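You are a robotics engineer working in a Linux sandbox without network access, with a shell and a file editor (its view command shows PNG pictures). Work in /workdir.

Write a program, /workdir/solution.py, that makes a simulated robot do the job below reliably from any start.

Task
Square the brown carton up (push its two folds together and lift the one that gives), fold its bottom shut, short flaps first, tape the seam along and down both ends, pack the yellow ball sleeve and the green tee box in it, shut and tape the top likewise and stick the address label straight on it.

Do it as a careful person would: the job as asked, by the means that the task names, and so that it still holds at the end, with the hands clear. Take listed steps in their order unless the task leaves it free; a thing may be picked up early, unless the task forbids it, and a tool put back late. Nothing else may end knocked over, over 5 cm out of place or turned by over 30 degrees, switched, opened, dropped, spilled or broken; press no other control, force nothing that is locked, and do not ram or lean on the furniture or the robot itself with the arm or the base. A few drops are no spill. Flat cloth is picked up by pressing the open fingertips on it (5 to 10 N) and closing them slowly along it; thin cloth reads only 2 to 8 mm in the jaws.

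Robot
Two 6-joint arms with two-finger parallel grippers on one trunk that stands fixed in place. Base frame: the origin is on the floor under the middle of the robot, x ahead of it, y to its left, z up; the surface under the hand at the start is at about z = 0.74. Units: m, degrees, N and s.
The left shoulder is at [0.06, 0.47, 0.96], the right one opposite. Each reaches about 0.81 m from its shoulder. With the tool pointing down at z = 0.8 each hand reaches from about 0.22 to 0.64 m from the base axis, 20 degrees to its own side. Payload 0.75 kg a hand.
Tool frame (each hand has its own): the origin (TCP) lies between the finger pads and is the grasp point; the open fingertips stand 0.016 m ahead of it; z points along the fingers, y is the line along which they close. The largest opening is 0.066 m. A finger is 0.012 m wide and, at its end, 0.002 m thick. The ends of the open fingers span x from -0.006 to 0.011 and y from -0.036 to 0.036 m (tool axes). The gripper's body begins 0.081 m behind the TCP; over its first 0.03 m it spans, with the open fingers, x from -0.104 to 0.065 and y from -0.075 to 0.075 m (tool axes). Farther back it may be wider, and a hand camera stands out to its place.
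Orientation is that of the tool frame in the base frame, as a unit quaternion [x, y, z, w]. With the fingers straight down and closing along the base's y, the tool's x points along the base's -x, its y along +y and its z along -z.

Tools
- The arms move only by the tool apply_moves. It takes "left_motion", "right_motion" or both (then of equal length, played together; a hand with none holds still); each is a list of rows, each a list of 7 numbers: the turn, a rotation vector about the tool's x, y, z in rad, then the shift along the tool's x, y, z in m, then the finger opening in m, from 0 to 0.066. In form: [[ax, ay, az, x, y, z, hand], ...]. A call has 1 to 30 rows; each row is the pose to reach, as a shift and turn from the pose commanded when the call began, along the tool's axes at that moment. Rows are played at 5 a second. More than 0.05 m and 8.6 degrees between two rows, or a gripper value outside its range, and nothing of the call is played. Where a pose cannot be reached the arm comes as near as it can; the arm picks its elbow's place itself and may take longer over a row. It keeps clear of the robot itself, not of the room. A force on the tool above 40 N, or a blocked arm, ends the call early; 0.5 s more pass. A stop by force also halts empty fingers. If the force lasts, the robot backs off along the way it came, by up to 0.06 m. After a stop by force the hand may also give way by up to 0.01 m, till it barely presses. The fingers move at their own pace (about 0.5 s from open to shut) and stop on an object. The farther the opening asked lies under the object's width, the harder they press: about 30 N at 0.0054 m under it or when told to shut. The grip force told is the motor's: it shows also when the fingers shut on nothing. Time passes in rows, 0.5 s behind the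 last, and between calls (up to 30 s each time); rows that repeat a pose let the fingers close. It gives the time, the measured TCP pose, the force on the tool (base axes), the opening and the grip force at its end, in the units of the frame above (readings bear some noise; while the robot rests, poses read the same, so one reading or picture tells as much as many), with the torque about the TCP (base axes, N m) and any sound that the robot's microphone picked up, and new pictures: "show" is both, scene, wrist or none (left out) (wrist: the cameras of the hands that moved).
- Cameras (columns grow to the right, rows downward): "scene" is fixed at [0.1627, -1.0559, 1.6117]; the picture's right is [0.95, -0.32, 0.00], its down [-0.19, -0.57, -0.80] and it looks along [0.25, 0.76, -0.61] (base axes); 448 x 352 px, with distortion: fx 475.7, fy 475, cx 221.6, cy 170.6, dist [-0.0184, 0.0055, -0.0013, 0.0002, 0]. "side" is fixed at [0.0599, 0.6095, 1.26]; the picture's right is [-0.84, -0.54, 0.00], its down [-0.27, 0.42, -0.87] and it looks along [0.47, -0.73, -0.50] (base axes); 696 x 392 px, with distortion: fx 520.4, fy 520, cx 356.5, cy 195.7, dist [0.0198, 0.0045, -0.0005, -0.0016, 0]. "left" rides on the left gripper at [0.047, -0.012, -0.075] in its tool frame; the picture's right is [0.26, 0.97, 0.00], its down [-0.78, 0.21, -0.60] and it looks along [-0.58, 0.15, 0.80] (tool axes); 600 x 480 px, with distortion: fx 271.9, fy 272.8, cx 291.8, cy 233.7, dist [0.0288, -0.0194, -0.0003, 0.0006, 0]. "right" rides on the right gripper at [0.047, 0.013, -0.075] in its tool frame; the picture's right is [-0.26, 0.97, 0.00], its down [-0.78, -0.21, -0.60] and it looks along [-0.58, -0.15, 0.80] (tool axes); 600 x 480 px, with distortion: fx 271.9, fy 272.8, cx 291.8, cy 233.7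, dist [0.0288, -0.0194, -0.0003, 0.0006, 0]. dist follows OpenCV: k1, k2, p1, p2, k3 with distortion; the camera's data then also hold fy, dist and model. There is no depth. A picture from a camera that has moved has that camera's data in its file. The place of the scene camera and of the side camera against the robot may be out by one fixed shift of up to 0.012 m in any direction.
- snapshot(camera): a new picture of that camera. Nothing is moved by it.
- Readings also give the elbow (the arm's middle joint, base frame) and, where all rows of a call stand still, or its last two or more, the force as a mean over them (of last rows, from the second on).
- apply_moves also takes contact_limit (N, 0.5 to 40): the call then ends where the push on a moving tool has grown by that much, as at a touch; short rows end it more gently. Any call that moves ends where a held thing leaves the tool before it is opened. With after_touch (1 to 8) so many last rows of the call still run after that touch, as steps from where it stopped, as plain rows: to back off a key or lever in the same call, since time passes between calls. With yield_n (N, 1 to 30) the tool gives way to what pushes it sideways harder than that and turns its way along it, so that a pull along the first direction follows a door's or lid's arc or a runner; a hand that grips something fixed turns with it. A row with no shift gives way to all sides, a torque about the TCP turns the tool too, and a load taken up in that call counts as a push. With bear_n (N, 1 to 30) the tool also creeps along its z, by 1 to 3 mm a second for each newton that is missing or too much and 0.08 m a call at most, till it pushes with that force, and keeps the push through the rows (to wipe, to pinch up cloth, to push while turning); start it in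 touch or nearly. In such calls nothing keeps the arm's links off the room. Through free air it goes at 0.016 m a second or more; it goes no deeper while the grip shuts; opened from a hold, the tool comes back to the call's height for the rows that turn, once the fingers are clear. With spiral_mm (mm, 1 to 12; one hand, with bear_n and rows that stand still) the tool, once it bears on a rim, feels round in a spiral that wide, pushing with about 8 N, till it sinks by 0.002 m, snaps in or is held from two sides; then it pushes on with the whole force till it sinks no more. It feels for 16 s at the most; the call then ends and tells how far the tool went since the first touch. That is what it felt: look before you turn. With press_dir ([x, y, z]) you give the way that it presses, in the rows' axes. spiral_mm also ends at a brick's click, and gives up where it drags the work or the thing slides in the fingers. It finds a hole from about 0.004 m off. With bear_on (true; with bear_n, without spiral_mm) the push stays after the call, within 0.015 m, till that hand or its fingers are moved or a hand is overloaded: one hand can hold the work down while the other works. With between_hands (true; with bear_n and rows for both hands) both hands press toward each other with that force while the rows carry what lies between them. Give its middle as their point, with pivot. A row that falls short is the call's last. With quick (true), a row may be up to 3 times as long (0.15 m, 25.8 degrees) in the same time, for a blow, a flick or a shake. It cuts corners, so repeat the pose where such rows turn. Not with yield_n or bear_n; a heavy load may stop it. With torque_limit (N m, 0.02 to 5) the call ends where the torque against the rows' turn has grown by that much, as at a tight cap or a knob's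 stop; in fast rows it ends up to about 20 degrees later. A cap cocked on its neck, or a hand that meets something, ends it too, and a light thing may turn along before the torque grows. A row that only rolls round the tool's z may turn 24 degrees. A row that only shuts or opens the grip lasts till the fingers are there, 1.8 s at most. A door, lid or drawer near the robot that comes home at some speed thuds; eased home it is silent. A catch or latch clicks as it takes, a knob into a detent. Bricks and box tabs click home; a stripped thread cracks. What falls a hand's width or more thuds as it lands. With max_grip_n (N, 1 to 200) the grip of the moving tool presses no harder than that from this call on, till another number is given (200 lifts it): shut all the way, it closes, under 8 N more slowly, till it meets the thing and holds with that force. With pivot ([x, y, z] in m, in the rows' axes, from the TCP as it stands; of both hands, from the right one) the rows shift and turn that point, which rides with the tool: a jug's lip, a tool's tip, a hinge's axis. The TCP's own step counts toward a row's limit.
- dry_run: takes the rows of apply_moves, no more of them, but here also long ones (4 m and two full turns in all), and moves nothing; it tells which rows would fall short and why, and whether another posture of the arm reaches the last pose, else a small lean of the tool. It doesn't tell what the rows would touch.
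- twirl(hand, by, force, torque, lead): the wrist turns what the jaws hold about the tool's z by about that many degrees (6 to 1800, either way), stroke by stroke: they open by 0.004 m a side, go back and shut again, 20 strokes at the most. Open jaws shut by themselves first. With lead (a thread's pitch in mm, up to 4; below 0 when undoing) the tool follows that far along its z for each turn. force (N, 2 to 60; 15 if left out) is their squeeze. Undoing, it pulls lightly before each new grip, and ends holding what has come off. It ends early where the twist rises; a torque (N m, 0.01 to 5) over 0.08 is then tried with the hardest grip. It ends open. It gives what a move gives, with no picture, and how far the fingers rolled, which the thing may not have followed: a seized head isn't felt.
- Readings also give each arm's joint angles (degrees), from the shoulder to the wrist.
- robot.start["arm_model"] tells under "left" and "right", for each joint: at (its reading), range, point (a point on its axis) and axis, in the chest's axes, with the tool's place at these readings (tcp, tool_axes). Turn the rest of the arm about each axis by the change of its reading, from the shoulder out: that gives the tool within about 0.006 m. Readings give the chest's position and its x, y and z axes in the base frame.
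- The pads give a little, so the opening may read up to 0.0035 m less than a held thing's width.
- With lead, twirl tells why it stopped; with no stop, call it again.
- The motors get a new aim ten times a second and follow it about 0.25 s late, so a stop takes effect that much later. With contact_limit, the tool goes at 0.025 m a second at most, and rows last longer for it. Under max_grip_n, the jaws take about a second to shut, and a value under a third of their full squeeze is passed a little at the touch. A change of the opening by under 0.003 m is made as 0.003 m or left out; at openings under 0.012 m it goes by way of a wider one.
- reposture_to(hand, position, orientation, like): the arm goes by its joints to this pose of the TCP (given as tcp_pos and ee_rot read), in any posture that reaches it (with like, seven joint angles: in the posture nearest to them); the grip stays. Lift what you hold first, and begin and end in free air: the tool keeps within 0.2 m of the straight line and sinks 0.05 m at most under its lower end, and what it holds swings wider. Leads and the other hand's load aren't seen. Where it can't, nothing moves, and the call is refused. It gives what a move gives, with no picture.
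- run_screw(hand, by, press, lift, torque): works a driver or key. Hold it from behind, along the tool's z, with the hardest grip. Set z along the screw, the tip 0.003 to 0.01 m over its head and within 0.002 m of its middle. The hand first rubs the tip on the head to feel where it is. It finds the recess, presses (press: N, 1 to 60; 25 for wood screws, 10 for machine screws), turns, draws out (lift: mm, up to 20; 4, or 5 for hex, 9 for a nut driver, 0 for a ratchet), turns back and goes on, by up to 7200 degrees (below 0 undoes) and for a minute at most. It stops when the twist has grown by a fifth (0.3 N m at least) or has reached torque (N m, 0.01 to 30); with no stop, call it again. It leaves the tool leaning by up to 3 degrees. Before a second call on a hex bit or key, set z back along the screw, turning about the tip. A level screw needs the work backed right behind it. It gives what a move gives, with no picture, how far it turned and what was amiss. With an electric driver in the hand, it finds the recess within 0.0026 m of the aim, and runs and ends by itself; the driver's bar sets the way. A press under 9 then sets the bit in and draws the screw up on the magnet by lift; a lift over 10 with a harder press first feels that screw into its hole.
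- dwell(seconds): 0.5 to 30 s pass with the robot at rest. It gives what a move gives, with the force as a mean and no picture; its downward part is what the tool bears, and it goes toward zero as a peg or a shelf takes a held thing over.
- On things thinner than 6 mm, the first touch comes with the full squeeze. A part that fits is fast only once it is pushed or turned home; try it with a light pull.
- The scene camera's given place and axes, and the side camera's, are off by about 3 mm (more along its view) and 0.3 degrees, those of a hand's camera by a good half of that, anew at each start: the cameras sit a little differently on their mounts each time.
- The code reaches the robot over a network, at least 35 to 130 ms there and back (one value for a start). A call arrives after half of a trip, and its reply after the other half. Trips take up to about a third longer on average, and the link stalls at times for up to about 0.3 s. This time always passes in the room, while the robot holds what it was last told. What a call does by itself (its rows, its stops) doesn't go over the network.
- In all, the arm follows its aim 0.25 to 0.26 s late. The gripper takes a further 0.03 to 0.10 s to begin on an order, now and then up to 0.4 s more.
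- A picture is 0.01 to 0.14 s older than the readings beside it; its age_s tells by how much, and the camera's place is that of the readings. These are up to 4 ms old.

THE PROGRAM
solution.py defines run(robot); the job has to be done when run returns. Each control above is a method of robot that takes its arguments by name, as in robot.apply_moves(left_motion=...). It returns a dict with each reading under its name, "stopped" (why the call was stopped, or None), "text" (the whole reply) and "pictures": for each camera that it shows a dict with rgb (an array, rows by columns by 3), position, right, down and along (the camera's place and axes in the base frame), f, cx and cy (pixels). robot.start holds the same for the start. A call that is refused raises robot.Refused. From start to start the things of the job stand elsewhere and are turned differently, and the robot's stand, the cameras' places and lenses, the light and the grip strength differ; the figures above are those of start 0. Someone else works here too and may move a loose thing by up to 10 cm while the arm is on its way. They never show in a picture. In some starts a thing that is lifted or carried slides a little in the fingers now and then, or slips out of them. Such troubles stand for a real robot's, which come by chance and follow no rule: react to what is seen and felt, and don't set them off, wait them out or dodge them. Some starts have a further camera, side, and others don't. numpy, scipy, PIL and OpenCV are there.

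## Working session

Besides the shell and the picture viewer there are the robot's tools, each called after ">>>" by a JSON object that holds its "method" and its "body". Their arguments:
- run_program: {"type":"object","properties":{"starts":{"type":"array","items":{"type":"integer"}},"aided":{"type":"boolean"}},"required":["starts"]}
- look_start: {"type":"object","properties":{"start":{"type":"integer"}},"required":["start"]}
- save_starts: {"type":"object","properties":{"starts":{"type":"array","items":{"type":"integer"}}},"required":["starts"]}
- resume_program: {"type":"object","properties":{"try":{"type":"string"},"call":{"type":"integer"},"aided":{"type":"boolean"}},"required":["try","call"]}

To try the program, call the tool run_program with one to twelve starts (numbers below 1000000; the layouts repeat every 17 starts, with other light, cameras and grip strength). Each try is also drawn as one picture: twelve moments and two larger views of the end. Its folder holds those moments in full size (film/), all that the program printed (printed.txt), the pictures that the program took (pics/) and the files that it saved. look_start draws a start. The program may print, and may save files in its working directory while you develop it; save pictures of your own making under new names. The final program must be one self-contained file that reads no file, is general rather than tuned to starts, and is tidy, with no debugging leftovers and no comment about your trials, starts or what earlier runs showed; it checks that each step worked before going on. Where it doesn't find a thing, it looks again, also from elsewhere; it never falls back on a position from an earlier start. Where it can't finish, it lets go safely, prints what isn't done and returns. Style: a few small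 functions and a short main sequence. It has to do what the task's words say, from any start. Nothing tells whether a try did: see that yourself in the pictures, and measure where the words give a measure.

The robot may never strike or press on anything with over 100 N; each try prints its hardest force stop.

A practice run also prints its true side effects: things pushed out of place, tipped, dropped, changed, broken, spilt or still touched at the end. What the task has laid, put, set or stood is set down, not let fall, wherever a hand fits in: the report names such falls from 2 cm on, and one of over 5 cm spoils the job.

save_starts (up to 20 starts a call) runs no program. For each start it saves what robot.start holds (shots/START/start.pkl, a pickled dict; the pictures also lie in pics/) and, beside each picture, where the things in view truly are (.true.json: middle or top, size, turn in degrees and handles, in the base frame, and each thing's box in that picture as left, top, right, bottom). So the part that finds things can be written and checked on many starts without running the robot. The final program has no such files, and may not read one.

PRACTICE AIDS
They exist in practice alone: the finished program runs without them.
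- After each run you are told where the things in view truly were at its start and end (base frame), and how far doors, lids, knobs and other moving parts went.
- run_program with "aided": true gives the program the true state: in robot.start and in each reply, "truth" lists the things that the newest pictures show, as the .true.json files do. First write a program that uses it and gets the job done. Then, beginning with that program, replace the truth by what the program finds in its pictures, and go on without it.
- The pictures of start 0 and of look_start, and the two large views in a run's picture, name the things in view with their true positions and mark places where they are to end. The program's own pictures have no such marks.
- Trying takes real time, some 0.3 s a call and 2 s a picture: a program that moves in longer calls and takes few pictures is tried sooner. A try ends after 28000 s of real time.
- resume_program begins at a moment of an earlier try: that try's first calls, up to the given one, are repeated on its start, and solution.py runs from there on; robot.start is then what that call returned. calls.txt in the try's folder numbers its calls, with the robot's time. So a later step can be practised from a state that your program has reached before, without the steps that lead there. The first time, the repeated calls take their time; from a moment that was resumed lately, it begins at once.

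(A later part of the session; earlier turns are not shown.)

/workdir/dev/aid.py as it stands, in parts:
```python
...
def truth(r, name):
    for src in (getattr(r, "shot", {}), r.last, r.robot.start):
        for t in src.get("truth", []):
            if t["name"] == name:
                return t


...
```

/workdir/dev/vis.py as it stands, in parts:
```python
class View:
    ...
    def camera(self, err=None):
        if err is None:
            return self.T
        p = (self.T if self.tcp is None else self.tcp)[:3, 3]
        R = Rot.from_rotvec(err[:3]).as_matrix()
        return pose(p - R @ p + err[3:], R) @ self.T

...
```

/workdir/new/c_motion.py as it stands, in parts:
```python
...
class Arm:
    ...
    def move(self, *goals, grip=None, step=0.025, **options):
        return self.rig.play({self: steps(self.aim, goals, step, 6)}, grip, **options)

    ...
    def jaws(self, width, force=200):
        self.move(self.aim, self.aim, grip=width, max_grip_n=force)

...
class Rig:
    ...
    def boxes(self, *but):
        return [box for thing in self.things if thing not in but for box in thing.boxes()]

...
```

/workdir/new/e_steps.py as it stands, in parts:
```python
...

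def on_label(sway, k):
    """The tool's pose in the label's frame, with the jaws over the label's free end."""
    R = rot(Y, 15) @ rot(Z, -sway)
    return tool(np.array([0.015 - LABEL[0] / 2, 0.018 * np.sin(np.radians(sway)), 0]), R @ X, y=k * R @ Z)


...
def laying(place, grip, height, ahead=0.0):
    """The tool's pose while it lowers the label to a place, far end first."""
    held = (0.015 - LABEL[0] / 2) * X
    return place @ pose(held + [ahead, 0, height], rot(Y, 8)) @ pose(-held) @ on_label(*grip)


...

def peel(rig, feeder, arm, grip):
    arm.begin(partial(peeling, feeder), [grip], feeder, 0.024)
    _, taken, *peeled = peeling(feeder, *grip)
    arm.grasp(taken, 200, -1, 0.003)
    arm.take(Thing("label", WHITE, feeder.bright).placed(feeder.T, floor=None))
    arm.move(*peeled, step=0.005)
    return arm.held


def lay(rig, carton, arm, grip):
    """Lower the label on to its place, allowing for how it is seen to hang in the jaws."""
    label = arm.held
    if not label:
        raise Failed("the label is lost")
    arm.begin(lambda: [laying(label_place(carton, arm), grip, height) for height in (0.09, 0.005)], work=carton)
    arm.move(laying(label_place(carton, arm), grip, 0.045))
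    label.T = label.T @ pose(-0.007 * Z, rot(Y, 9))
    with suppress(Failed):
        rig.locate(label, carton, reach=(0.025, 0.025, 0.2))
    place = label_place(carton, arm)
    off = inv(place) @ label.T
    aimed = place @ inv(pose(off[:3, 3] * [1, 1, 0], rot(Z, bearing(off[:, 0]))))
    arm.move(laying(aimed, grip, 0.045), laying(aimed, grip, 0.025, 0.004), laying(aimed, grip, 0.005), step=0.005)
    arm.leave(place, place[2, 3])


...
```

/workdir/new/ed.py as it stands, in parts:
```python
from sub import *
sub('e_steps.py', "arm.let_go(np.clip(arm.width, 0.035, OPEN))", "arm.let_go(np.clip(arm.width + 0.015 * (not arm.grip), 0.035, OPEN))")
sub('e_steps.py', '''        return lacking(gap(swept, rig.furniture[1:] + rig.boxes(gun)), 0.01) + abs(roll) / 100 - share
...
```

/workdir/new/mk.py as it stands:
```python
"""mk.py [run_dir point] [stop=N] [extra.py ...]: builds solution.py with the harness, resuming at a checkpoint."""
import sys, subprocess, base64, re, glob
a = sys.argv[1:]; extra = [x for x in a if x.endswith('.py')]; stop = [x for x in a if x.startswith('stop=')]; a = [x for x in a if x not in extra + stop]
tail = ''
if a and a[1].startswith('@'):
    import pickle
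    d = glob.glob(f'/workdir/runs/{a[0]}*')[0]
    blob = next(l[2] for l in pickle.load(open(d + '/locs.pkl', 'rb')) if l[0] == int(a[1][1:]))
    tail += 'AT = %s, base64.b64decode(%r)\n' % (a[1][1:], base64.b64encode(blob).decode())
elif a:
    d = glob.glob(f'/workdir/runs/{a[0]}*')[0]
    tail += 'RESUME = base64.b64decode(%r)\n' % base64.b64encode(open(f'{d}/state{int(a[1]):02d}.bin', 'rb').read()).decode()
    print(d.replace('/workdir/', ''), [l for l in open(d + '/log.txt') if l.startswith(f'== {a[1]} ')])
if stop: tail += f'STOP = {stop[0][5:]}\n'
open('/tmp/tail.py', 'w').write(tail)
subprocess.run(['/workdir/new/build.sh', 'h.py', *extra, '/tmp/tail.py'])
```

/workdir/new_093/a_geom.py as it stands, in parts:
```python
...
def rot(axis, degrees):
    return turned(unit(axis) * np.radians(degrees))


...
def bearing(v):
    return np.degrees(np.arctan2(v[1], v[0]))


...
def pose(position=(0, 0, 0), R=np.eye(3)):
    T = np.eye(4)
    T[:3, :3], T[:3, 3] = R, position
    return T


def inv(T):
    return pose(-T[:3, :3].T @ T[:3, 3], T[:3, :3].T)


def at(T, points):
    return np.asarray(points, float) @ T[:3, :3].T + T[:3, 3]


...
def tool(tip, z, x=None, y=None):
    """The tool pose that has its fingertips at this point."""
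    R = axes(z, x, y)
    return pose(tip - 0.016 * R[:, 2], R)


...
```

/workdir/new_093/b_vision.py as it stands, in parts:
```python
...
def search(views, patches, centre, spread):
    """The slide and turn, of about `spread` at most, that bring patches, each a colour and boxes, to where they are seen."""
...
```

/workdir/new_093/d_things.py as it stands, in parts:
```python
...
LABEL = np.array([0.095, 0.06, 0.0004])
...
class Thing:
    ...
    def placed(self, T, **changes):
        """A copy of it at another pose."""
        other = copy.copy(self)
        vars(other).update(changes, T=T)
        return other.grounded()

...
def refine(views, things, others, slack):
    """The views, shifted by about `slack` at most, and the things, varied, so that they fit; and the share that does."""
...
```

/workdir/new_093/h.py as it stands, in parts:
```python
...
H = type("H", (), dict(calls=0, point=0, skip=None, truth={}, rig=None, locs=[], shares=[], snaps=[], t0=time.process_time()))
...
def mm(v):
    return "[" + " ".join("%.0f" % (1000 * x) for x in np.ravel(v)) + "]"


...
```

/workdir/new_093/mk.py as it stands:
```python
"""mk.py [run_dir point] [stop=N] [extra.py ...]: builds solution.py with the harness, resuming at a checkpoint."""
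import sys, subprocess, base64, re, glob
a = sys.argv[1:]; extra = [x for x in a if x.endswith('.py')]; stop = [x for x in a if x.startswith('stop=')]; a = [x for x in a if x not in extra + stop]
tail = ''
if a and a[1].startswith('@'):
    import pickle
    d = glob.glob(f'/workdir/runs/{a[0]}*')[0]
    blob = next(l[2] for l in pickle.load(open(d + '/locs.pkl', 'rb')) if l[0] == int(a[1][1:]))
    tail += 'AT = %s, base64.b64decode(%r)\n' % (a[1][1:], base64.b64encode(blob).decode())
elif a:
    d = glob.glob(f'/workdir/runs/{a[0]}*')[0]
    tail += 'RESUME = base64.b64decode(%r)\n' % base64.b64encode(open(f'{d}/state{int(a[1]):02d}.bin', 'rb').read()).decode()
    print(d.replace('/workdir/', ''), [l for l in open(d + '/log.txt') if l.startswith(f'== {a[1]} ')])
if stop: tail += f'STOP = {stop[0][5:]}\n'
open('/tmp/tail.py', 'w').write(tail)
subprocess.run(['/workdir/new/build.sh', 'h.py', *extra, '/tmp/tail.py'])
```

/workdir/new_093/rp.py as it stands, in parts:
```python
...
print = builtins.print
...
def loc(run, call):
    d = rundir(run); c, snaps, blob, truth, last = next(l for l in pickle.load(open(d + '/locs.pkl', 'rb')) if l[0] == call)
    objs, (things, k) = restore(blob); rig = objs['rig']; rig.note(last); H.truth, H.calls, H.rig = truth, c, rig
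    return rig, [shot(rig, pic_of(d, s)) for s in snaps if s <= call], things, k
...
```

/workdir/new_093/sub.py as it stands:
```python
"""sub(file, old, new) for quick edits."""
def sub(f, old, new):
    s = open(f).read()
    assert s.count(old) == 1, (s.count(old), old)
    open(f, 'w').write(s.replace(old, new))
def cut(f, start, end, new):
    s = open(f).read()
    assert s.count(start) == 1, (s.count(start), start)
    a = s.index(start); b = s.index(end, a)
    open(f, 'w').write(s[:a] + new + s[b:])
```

```bash
cd /workdir/new && cat h.py
```

```text
# ================================================================ development harness
import base64, builtins, io, pickle, sys, time, traceback, zlib
np.set_printoptions(suppress=True, linewidth=220)
H = type("H", (), dict(calls=0, point=0, skip=None, truth={}, rig=None, locs=[], shares=[], snaps=[], t0=time.process_time()))
LOG = open("log.txt", "w")
NAMES = {"carton": "brown carton", "ball sleeve": "yellow ball sleeve", "tee box": "green tee box", "tape gun": "red tape gun",
         "label feeder": "address label", "label": "address label"}


def print(*a):
    builtins.print(*a, file=LOG, flush=True)


def mm(v):
    return "[" + " ".join("%.0f" % (1000 * x) for x in np.ravel(v)) + "]"


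def where(skip=()):
    f, out = sys._getframe(2), []
    while f and len(out) < 2:
        n = f.f_code.co_name
        if n not in skip and n[0] not in "<_" and n not in ("attempt", "run", "begin", "watch", "locate", "seek", "choose"): out.append(n)
        f = f.f_back
    return "/".join(out[::-1])


class Proxy:
    def __init__(self, robot):
        self.robot, self.start, self.Refused = robot, robot.start, robot.Refused

    def __getattr__(self, name):
        def _call(**k):
            try: reply = getattr(self.robot, name)(**k)
            except self.Refused as e:
                print("  #%d REFUSED" % H.calls, name, str(e)[:200]); raise
            H.calls += 1
            if name == "snapshot": H.snaps.append(H.calls)
            for t in reply.get("truth") or []: H.truth[t["name"]] = dict(t, call=H.calls)
            if name != "snapshot":
                for line in reply["text"].splitlines():
                    if line.startswith("heard") and "rip" not in line or "out of reach" in line: print("  #%d" % H.calls, where(), line[:150])
                if reply.get("stopped"): print("  #%d STOP" % H.calls, where(("play", "move", "both", "shift", "jaws", "repose")), reply["stopped"][:110])
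            return reply
        return _call


def live(rig):
    out = {"rig": rig, "left": rig.left, "right": rig.right}
    out.update({"cam_" + c.name: c for c in rig.cameras})
    out.update({n: getattr(rig, n) for n in ("carton", "sleeve", "tees", "feeder", "gun") if hasattr(rig, n)})
    return out


def dump(rig, extra=None):
    objs = live(rig); ids = {id(o): k for k, o in objs.items()}
    ids.update({id(v): "G" + k for k, v in globals().items() if isinstance(v, Colour) or isinstance(v, type) and v.__module__ == Rig.__module__})
    f = io.BytesIO(); p = pickle.Pickler(f); p.persistent_id = lambda o: ids.get(id(o))
    state = {k: {a: ({x: y for x, y in b.items() if x not in ("pictures", "truth")} if a == "last" else b) for a, b in vars(o).items() if a != "robot"} for k, o in objs.items()}
    p.dump((state, extra))
    return zlib.compress(pickle.dumps(({k: type(o).__name__ for k, o in objs.items()}, f.getvalue())))


def restore(blob, objs=None):
    kinds, data = pickle.loads(zlib.decompress(blob))
    objs = objs or {k: object.__new__(globals()[c]) for k, c in kinds.items()}
    u = pickle.Unpickler(io.BytesIO(data)); u.persistent_load = lambda k: globals()[k[1:]] if k[0] == "G" else objs[k]
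    state, extra = u.load()
    for k, v in state.items(): vars(objs[k]).update(v)
    for k, o in objs.items():
        if isinstance(o, Thing): o.vague = tape_gun().vague if k == "gun" else ()
    if not hasattr(objs["rig"], "gun_place") and "gun" in objs: objs["rig"].gun_place = objs["gun"].T
    return objs, extra


def checkpoint(name):
    """True if the step is to be skipped."""
    H.point += 1
    if H.skip is not None:
        if H.point < H.skip: return True
        H.skip = None; restore(RESUME, H.objs); H.rig.note(H.rig.robot.dwell(seconds=0.5)); patch(H.rig)
    elif not MOCK:
        H.rig.note(H.rig.robot.dwell(seconds=0.5))
    if not MOCK: open("state%02d.bin" % H.point, "wb").write(dump(H.rig, (H.point, H.calls, H.job, H.job_point)))
    print("== %d %s #%d t=%.0f cpu=%.0f" % (H.point, name, H.calls, H.rig.last["time"], time.process_time() - H.t0))
    if H.point == STOP: raise KeyboardInterrupt


def flaps():
    g = lambda n: H.truth.get("brown carton " + n)
    a = lambda n: "%3.0f" % g(n)["now"] if g(n) and g(n)["call"] > H.calls - 5 else "  -"
    fl = {w: [a(f"{s} {w} flap").strip() for s in ("left", "right", "front", "back")] for w in ("bottom", "top")}
    return "w" + a("left wall").strip() + "".join(" %s %s" % (w[0], " ".join(v)) for w, v in fl.items() if set(v) - {"0", "-0", "1", "-1", "-", "2"})


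def against(thing):
    t = H.truth.get(NAMES[thing.name])
    if not t or t["call"] < H.calls - 5: return ""
    if thing.name == "carton":
        off = min([at(thing.T @ thing.wall(s), [0, -CARD / 2, 0]) - t["centre"] for s in (2, 3)], key=np.linalg.norm)
        return "err %s %.0f %s" % (mm(off), (bearing(thing.T[:3, 0]) - t["yaw"] + 90) % 180 - 90, flaps())
    if thing.name == "tape gun" and not thing.floor:
        d = inv(thing.T)[:3, :3] @ unit(np.array(t["centre"]) - t["handles"][0])
        return "err %s dir %.0f %.0f grip %s %s" % (mm(thing.T[:3, 3] - t["centre"]), bearing(d) - 10.4, np.degrees(d[2]), mm(inv(H.rig.right.in_hand)[:3, 3]), inv(H.rig.right.in_hand)[:3, 2].round(2))
    return "err %s %.0f tilt %s" % (mm(thing.T[:3, 3] - t["centre"]), (bearing(thing.T[:3, 0]) - t["yaw"] - 90 * ("label" in thing.name) + 90) % 180 - 90, t["tilt"])


def traced():
    _attempt, _locate, _refine, _choose, _begin, _press, _shows, _grasp = attempt, Rig.locate, refine, Arm.choose, Arm.begin, Arm.press, Rig.redder, Arm.grasp

    def _a(step, rig, thing, *more, **k):
        if not checkpoint(step.__name__ + " " + thing.name): return step(rig, thing, *more) if MOCK else _attempt(step, rig, thing, *more, **k)

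    def _r(views, things, others, slack):
        out = _refine(views, things, others, slack); H.shares.append(round(float(out[2]), 2)); H.used = "".join(v.camera.name[:2] + " " for v in views)
        return out

    def _l(rig, *things, **k):
        H.shares, H.snaps, H.used, before, blob = [], [], "", [a.chain.base[:3, 3] for a in rig.arms], dump(rig, (things, k))
        try:
            d = _locate(rig, *things, **k)
        except Failed:
            print("  #%d LOST %s %s" % (H.calls, where(), things[0].name), H.shares, H.used, against(things[0])); raise
        finally:
            H.locs.append((H.calls, list(H.snaps), blob, dict(H.truth), {a: b for a, b in rig.last.items() if a not in ("pictures", "truth")})); pickle.dump(H.locs, open("locs.pkl", "wb"))
        c = things[0]
        print("  #%d see %s %s" % (H.calls, where(), c.name), *H.shares, H.used + "d=%.0f" % (d * 1000), *[mm(a.chain.base[:3, 3] - b) for a, b in zip(rig.arms, before)],
              "%s %.0f" % (mm(c.T[:2, 3]), bearing(c.T[:3, 0])), "sk %.0f %s" % (c.skew, str(c.upper.round().astype(int)) * bool(np.abs(c.upper).max() > 3 and c.upper.min() < 90)) if c.name == "carton" else "", *[against(t) for t in things])
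        return d

    def _c(arm, *a, **k):
        H.chosen = _choose(arm, *a, **k)
        if H.chosen[0] > 1.7 and sys._getframe(1).f_code.co_name == "begin" and sys._getframe(3).f_code.co_name != "watch": why(arm, *a, **k)
        return H.chosen

    def _b(arm, *a, **k):
        if H.skip is not None: return
        try: return _begin(arm, *a, **k)
        finally:
            c = H.chosen
            if sys._getframe(1).f_code.co_name != "watch" and (VERBOSE or c[0] > 1.1 + 0.7 * ("fill/pack" in where())): print("  %s %s cost %.2f" % (arm.side[0], where(), c[0]), c[1] if c[1] is None else np.round(c[1], 3).tolist(), c[2] is not None and np.degrees(c[2]).round().astype(int))

    def _p(arm, force, T):
        off = _press(arm, force, T)
        if not MOCK: print("  #%d press %s %s" % (H.calls, arm.side[0], where()), mm(off), np.round(H.rig.last[arm.side + "_wrist_force"]))
        return off

    def _s(rig, colour, points):
        v = _shows(rig, colour, points); print("  #%d shows %s %.2f" % (H.calls, where(), v)); return v

    def _g(arm, *a):
        try: _grasp(arm, *a)
        finally:
            if not MOCK: print("  #%d grasp %s %s w=%.1f f=%.0f" % (H.calls, arm.side[0], where(("take_flap",)), arm.width * 1000, H.rig.last[arm.side + "_grip_force"]))

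    _play = Rig.play
    Rig.play = lambda rig, *a, **k: None if H.skip is not None else _play(rig, *a, **k)
    globals().update(attempt=_a, refine=_r)
    Arm.choose, Arm.begin, Arm.press, Arm.grasp = _c, _b, _p, _g
    if not MOCK: Rig.locate, Rig.redder = _l, _s


def patch(rig):
    pass


RESUME, STOP, MOCK, VERBOSE, AT = None, None, False, True, None


def run(robot):
    traced(); first = 0
    if AT:
        H.objs, H.calls, H.job, H.job_point = restore(AT[1])[0], AT[0], 0, 0
        rig = H.rig = H.objs["rig"]; rig.robot = Proxy(robot); rig.note(rig.robot.dwell(seconds=0.5))
        try: job(rig)
        except Exception: print("FAILED #%d" % H.calls, "".join(traceback.format_exc().splitlines(True)[-1 if sys.exc_info()[0] is Failed else -7:]))
        return
    if RESUME:
        H.objs, (H.skip, H.calls, first, H.point) = restore(RESUME)
        rig = H.rig = H.objs["rig"]; rig.robot = Proxy(robot)
    else:
        rig = H.rig = Rig(Proxy(robot))
    try:
        for a in rig.arms: a.taken = getattr(a, "taken", None)
        if not RESUME:
            find_things(rig)
            for t in H.truth.values(): t["call"] = H.calls
            print("edges %.3f %.3f" % (rig.near_edge, rig.left_end), "clutter", [mm(corners([b])[[0, -1]]) for b in rig.furniture[2:]], H.shares)
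            for t in rig.things: print("  ", t.name, mm(t.T[:3, 3]), "%.0f" % bearing(t.T[:3, 0]), against(t)[:22])
        for H.job in range(first, len(JOB)):
            H.job_point, (what, step) = H.point, JOB[H.job]
            if not isinstance(step, partial): checkpoint(what); step(rig, rig.carton)
            else: attempt(*step.args, rig, rig.carton)
            if H.job == 0: print("places", mm(rig.bench[:2, 3]), mm(rig.packing_place[:2, 3]), mm(rig.squaring_place[:2, 3]), "%.0f" % bearing(rig.squaring_place[:3, 0]), *["%s %.0f" % (mm(t.T[:2, 3]), bearing(t.T[:3, 0])) for t in (rig.sleeve, rig.tees)])
        print("DONE #%d t=%.0f cpu=%.0f" % (H.calls, rig.last["time"], time.process_time() - H.t0))
    except KeyboardInterrupt:
        pass
    except Exception:
        print("FAILED #%d" % H.calls, "".join(traceback.format_exc().splitlines(True)[-1 if sys.exc_info()[0] is Failed else -7:]))
    if not MOCK:
        for c in rig.cameras: rig.robot.snapshot(camera=c.name)
        print("end", flaps())


def why(arm, path, options=((),), work=None, boxes=None, **k):
    """What is in the way of each option."""
    rig = arm.rig; other = rig.arms[arm.side == "left"]
    named = [(t.name, t.boxes()) for t in rig.things if t is not arm.held] + [("furniture%d" % i, [b]) for i, b in enumerate(rig.furniture)] + [("other", other.body(other.goal) + other.front(other.goal))]
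    ways = sorted([(c, i, o, qs) for i, o in enumerate(options) for c, qs in arm.chain.postures(path(*o))], key=lambda w: w[:2])
    print("   why: %d of %d options have postures" % (len({w[1] for w in ways}), len(list(options))))
    for c, i, o, qs in ways[:2]:
        body, front = [b for q in qs for b in arm.body(q)], [b for q in qs for b in arm.front(q)]
        print("   why: %.2f" % c, np.round(o, 3).tolist(), *["%s %s %.0f" % (part, n, 1000 * g) for part, bs in (("body", body), ("front", front)) for n, b in named if (g := gap(bs, b)) < 0.012])
```

```bash
cd /workdir/new && grep -h "label" ../runs/093_start{36,45,46}/log.txt | grep " see " | cut -c1-220; for r in ../runs/0{7,8}*; do grep -l "see label_carton/lay label" $r/log.txt 2>/dev/null; done
```

```text
  #1138 see label_carton/peel label feeder 0.98 sc ri le si d=1 [1 1 0] [0 0 0] [516 264] 1  err [-6 0 0] -0 tilt 0
  #1156 see label_carton/lay carton 0.93 sc ri le si d=8 [0 -1 2] [-0 0 1] [409 -56] 89 sk 89  err [-6 1 2] 0 w90 t 91 90 90 90
  #1161 see label_carton/lay label 0.78 0.06 0.09 0.16 0.15 0.36 0.78 0.65 0.28 0.22 0.15 0.0 0.79 0.86 ri le d=15 [-0 -0 0] [0 2 2] [362 -67] -92  err [-11 -13 14] -2 tilt 31 err [-6 2 2] 0 w90 t 91 90 90 90
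  #1191 see label_carton label 0.98 sc ri si d=14 [0 0 0] [1 -0 2] [377 -44] -88  err [-5 -1 2] -0 tilt 0 err [-7 1 2] -0 w90 t 91 90 90 90
  #1094 see label_carton/peel label feeder 0.94 sc ri le si d=2 [1 -0 0] [-0 1 0] [525 149] -10  err [-4 -3 0] -0 tilt 0
  #1110 see label_carton/lay carton 0.85 sc ri le si d=3 [-0 1 0] [1 0 0] [384 -40] 88 sk 89  err [-5 -3 2] -0 w90 t 95 90 90 90
  #1117 see label_carton/lay label 0.64 0.26 0.28 0.3 0.4 0.63 0.64 0.59 0.49 0.28 0.12 0.07 0.84 sc ri le si d=12 [0 -1 2] [-1 1 1] [344 -42] -94  err [-5 -7 4] -2 tilt 32 err [-5 -1 2] -0 w90 t 95 90 90 90
  #1147 see label_carton label 1.0 sc ri si d=2 [0 0 0] [0 -0 1] [346 -35] -90  err [-4 -3 2] -0 tilt 0 err [-5 -2 2] 0 w90 t 95 90 90 90
  #1103 see label_carton/peel label feeder 0.87 sc ri le si d=1 [1 0 0] [-0 0 -0] [601 78] -1  err [0 -2 0] -1 tilt 0
  #1136 see label_carton/lay carton 0.91 sc ri le si d=1 [-1 1 0] [0 -0 1] [414 -40] 90 sk 90  err [0 -2 2] 0 w90 t 92 90 90 90
  #1143 see label_carton/lay label 0.72 0.13 0.19 0.27 0.56 0.72 0.72 0.68 0.76 0.64 0.26 0.15 0.89 sc ri le si d=8 [-0 1 1] [-2 1 0] [375 -38] -96  err [-2 2 11] -7 tilt 32 err [-1 -1 2] 0 w90 t 92 90 90 90
  #1173 see label_carton label 0.99 sc ri le si d=12 [0 -1 0] [-1 1 0] [375 -46] -84  err [2 -2 2] -1 tilt 0 err [0 -1 2] -0 w90 t 92 90 90 90
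../runs/081_start18/log.txt
../runs/081_start24/log.txt
../runs/086_start21/log.txt
../runs/086_start25/log.txt
```

```bash
cd /workdir/new && grep -h "lay label" ../runs/081_start{18,24}/log.txt ../runs/086_start{21,25}/log.txt | cut -c1-220; cat > t10.py <<'EOF'
from rp import *
import re
cases=[]
for r in ('081_start18','081_start24','086_start21','086_start25','093_start36','093_start45','093_start46'):
    for l in open(f'/workdir/runs/{r}/log.txt'):
        if 'lay label' in l: cases.append((r,int(re.search(r'#(\d+)',l)[1])))
held=(0.015-LABEL[0]/2)*X
for r,c in cases:
    try: rig,views,things,k=loc(r,c)
    except Exception as e: print(r,e); continue
    label,carton=things
    flat=label.T@inv(pose(-0.007*Z,rot(Y,9)))
    t=H.truth['address label']
    print(r,'truth in flat frame',mm(at(inv(flat),t['centre'])),'tilt',t['tilt'],'flat tilt %.0f'%np.degrees(np.arccos(flat[2,2])),'yaw err of flat %.1f'%((bearing(flat[:3,0])-t['yaw'])%180-90), [v.camera.name for v in views])
    for d in (9,15,20,25):
        L=label.placed(flat@pose(held,rot(Y,d))@pose(-held))
        _,(s,c2),share=refine(views,[L,carton],rig.boxes(label,carton),0.003)
        print('   d',d,'share %.2f'%share,'err',mm(s.T[:3,3]-t['centre']),'yaw x %.1f y %.1f'%((bearing(s.T[:3,0])-t['yaw'])%180-90,(bearing(s.T[:3,1])-t['yaw']+90)%180-90),'tilt %.0f'%np.degrees(np.arccos(s.T[2,2])))
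EOF
python3 t10.py
```

```text
  #1203 see label_carton/lay label 0.65 0.85 sc ri le d=4 [0 -1 1] [0 -1 -1] [332 -39] 98  err [-4 14 11] 0 tilt 32 err [-3 0 2] 0 w90 t 90 90 90 90
  #1113 see label_carton/lay label 0.77 0.91 sc ri le si d=9 [0 -0 1] [-1 2 1] [372 -39] -92  err [-3 -7 4] -2 tilt 31 err [-3 1 2] -0 w90 t 90 90 90 90
  #1140 see label_carton/lay label 0.7 0.87 sc ri le si d=12 [0 0 -0] [-0 2 1] [373 -49] -88  err [6 -5 7] -2 tilt 32 err [6 5 2] -0 w90 b - - 90 90 t 90 90 90 90
  #1189 see label_carton/lay label 0.75 0.89 sc ri le si d=10 [0 -1 3] [-1 3 1] [377 -40] -91  err [1 -2 2] -3 tilt 32 err [2 4 2] 0 w90 t 94 90 90 90
081_start18 truth in flat frame [-10 -2 -18] tilt 32 flat tilt 1 yaw err of flat -0.1 ['scene', 'right', 'left']
   d 9 share 0.85 err [-4 13 11] yaw x 0.0 y 0.0 tilt 10
   d 15 share 0.87 err [-4 11 10] yaw x 0.3 y 0.2 tilt 15
   d 20 share 0.88 err [-3 8 8] yaw x 0.2 y 0.3 tilt 20
   d 25 share 0.98 err [-3 4 4] yaw x 0.6 y 0.7 tilt 27
081_start24 truth in flat frame [-2 4 -17] tilt 31 flat tilt 0 yaw err of flat -0.4 ['scene', 'right', 'left', 'side']
   d 9 share 0.90 err [-3 -7 5] yaw x -2.2 y -2.3 tilt 11
   d 15 share 0.92 err [-2 -3 -0] yaw x -1.9 y -2.4 tilt 19
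   d 20 share 0.95 err [-3 -4 4] yaw x -0.5 y -0.7 tilt 26
   d 25 share 0.98 err [-3 -4 4] yaw x -0.5 y -0.7 tilt 27
086_start21 truth in flat frame [3 -8 -21] tilt 32 flat tilt 1 yaw err of flat -1.0 ['scene', 'right', 'left', 'side']
   d 9 share 0.87 err [6 -5 9] yaw x -2.0 y -1.9 tilt 11
   d 15 share 0.92 err [6 -3 7] yaw x -1.4 y -1.7 tilt 20
   d 20 share 0.94 err [6 -1 5] yaw x -0.5 y -0.8 tilt 25
   d 25 share 0.93 err [6 -0 5] yaw x -0.5 y -0.6 tilt 26
086_start25 truth in flat frame [2 -1 -16] tilt 32 flat tilt 0 yaw err of flat -0.5 ['scene', 'right', 'left', 'side']
   d 9 share 0.88 err [1 -5 5] yaw x -2.3 y -2.4 tilt 12
   d 15 share 0.94 err [2 1 -1] yaw x -1.3 y -1.9 tilt 20
   d 20 share 0.98 err [1 0 2] yaw x -0.4 y -1.0 tilt 26
   d 25 share 0.98 err [1 0 1] yaw x -0.4 y -1.0 tilt 27
093_start36 truth in flat frame [-1 5 -23] tilt 31 flat tilt 1 yaw err of flat -0.8 ['right', 'left']
   d 9 share 0.84 err [-9 -4 19] yaw x -2.1 y -1.9 tilt 9
   d 15 share 0.86 err [-5 -7 10] yaw x -2.0 y -1.8 tilt 16
   d 20 share 0.90 err [-5 -5 8] yaw x -1.2 y -1.0 tilt 20
   d 25 share 0.97 err [-5 -2 5] yaw x -0.6 y -0.4 tilt 26
093_start45 truth in flat frame [-1 5 -18] tilt 32 flat tilt 0 yaw err of flat 0.0 ['scene', 'right', 'left', 'side']
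   d 9 share 0.85 err [-5 -8 5] yaw x -1.2 y -1.3 tilt 12
   d 15 share 0.87 err [-4 -4 4] yaw x 0.5 y 0.6 tilt 20
   d 20 share 0.95 err [-5 -2 2] yaw x -0.6 y -0.2 tilt 26
   d 25 share 0.98 err [-5 -2 2] yaw x -0.8 y -0.5 tilt 27
093_start46 truth in flat frame [1 -0 -18] tilt 32 flat tilt 1 yaw err of flat -0.4 ['scene', 'right', 'left', 'side']
   d 9 share 0.88 err [-1 -1 9] yaw x -2.1 y -2.2 tilt 10
   d 15 share 0.92 err [-0 -3 5] yaw x -0.7 y -1.1 tilt 18
   d 20 share 0.95 err [-0 -2 3] yaw x -0.6 y -1.1 tilt 25
   d 25 share 0.98 err [-0 -2 2] yaw x -0.8 y -1.3 tilt 26
```

```bash
cd /workdir/new && python3 - <<'EOF'
from sub import *
sub('e_steps.py', '''def on_label(sway, k):''', '''PINCHED = (0.015 - LABEL[0] / 2) * X


def on_label(sway, k):''')
sub('e_steps.py', '''    return tool(np.array([0.015 - LABEL[0] / 2, 0.018 * np.sin(np.radians(sway)), 0]), R @ X, y=k * R @ Z)''',
'''    return tool(PINCHED + 0.018 * np.sin(np.radians(sway)) * Y, R @ X, y=k * R @ Z)''')
sub('e_steps.py', '''    held = (0.015 - LABEL[0] / 2) * X
    return place @ pose(held + [ahead, 0, height], rot(Y, 8)) @ pose(-held) @ on_label(*grip)''',
'''    return place @ pose(PINCHED + [ahead, 0, height], rot(Y, 8)) @ pose(-PINCHED) @ on_label(*grip)''')
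sub('e_steps.py', '''def peel(rig, feeder, arm, grip):
''', '''def peel(rig, feeder, arm, grip):
    """Take the label by its free end and peel it off; it then droops from the jaws."""
''')
sub('e_steps.py', '''    arm.move(*peeled, step=0.005)
    return arm.held''', '''    arm.in_hand = arm.in_hand @ pose(PINCHED, rot(Y, 19)) @ pose(-PINCHED)
    arm.move(*peeled, step=0.005)
    return arm.held''')
sub('e_steps.py', '''    label.T = label.T @ pose(-0.007 * Z, rot(Y, 9))
''', '')
EOF
python3 mk.py && (timeout 500 python3 mock.py 3 | tail -5)
```

```text
--- layout 3
places [410 -40] [410 30] [440 -95] 110 [490 340] 180 [550 250] 0
  r stand_up/carry cost 1.49 [22, -20, 1] [  71    7  146 -140   47   80]
DONE #618 t=1034 cpu=74
```

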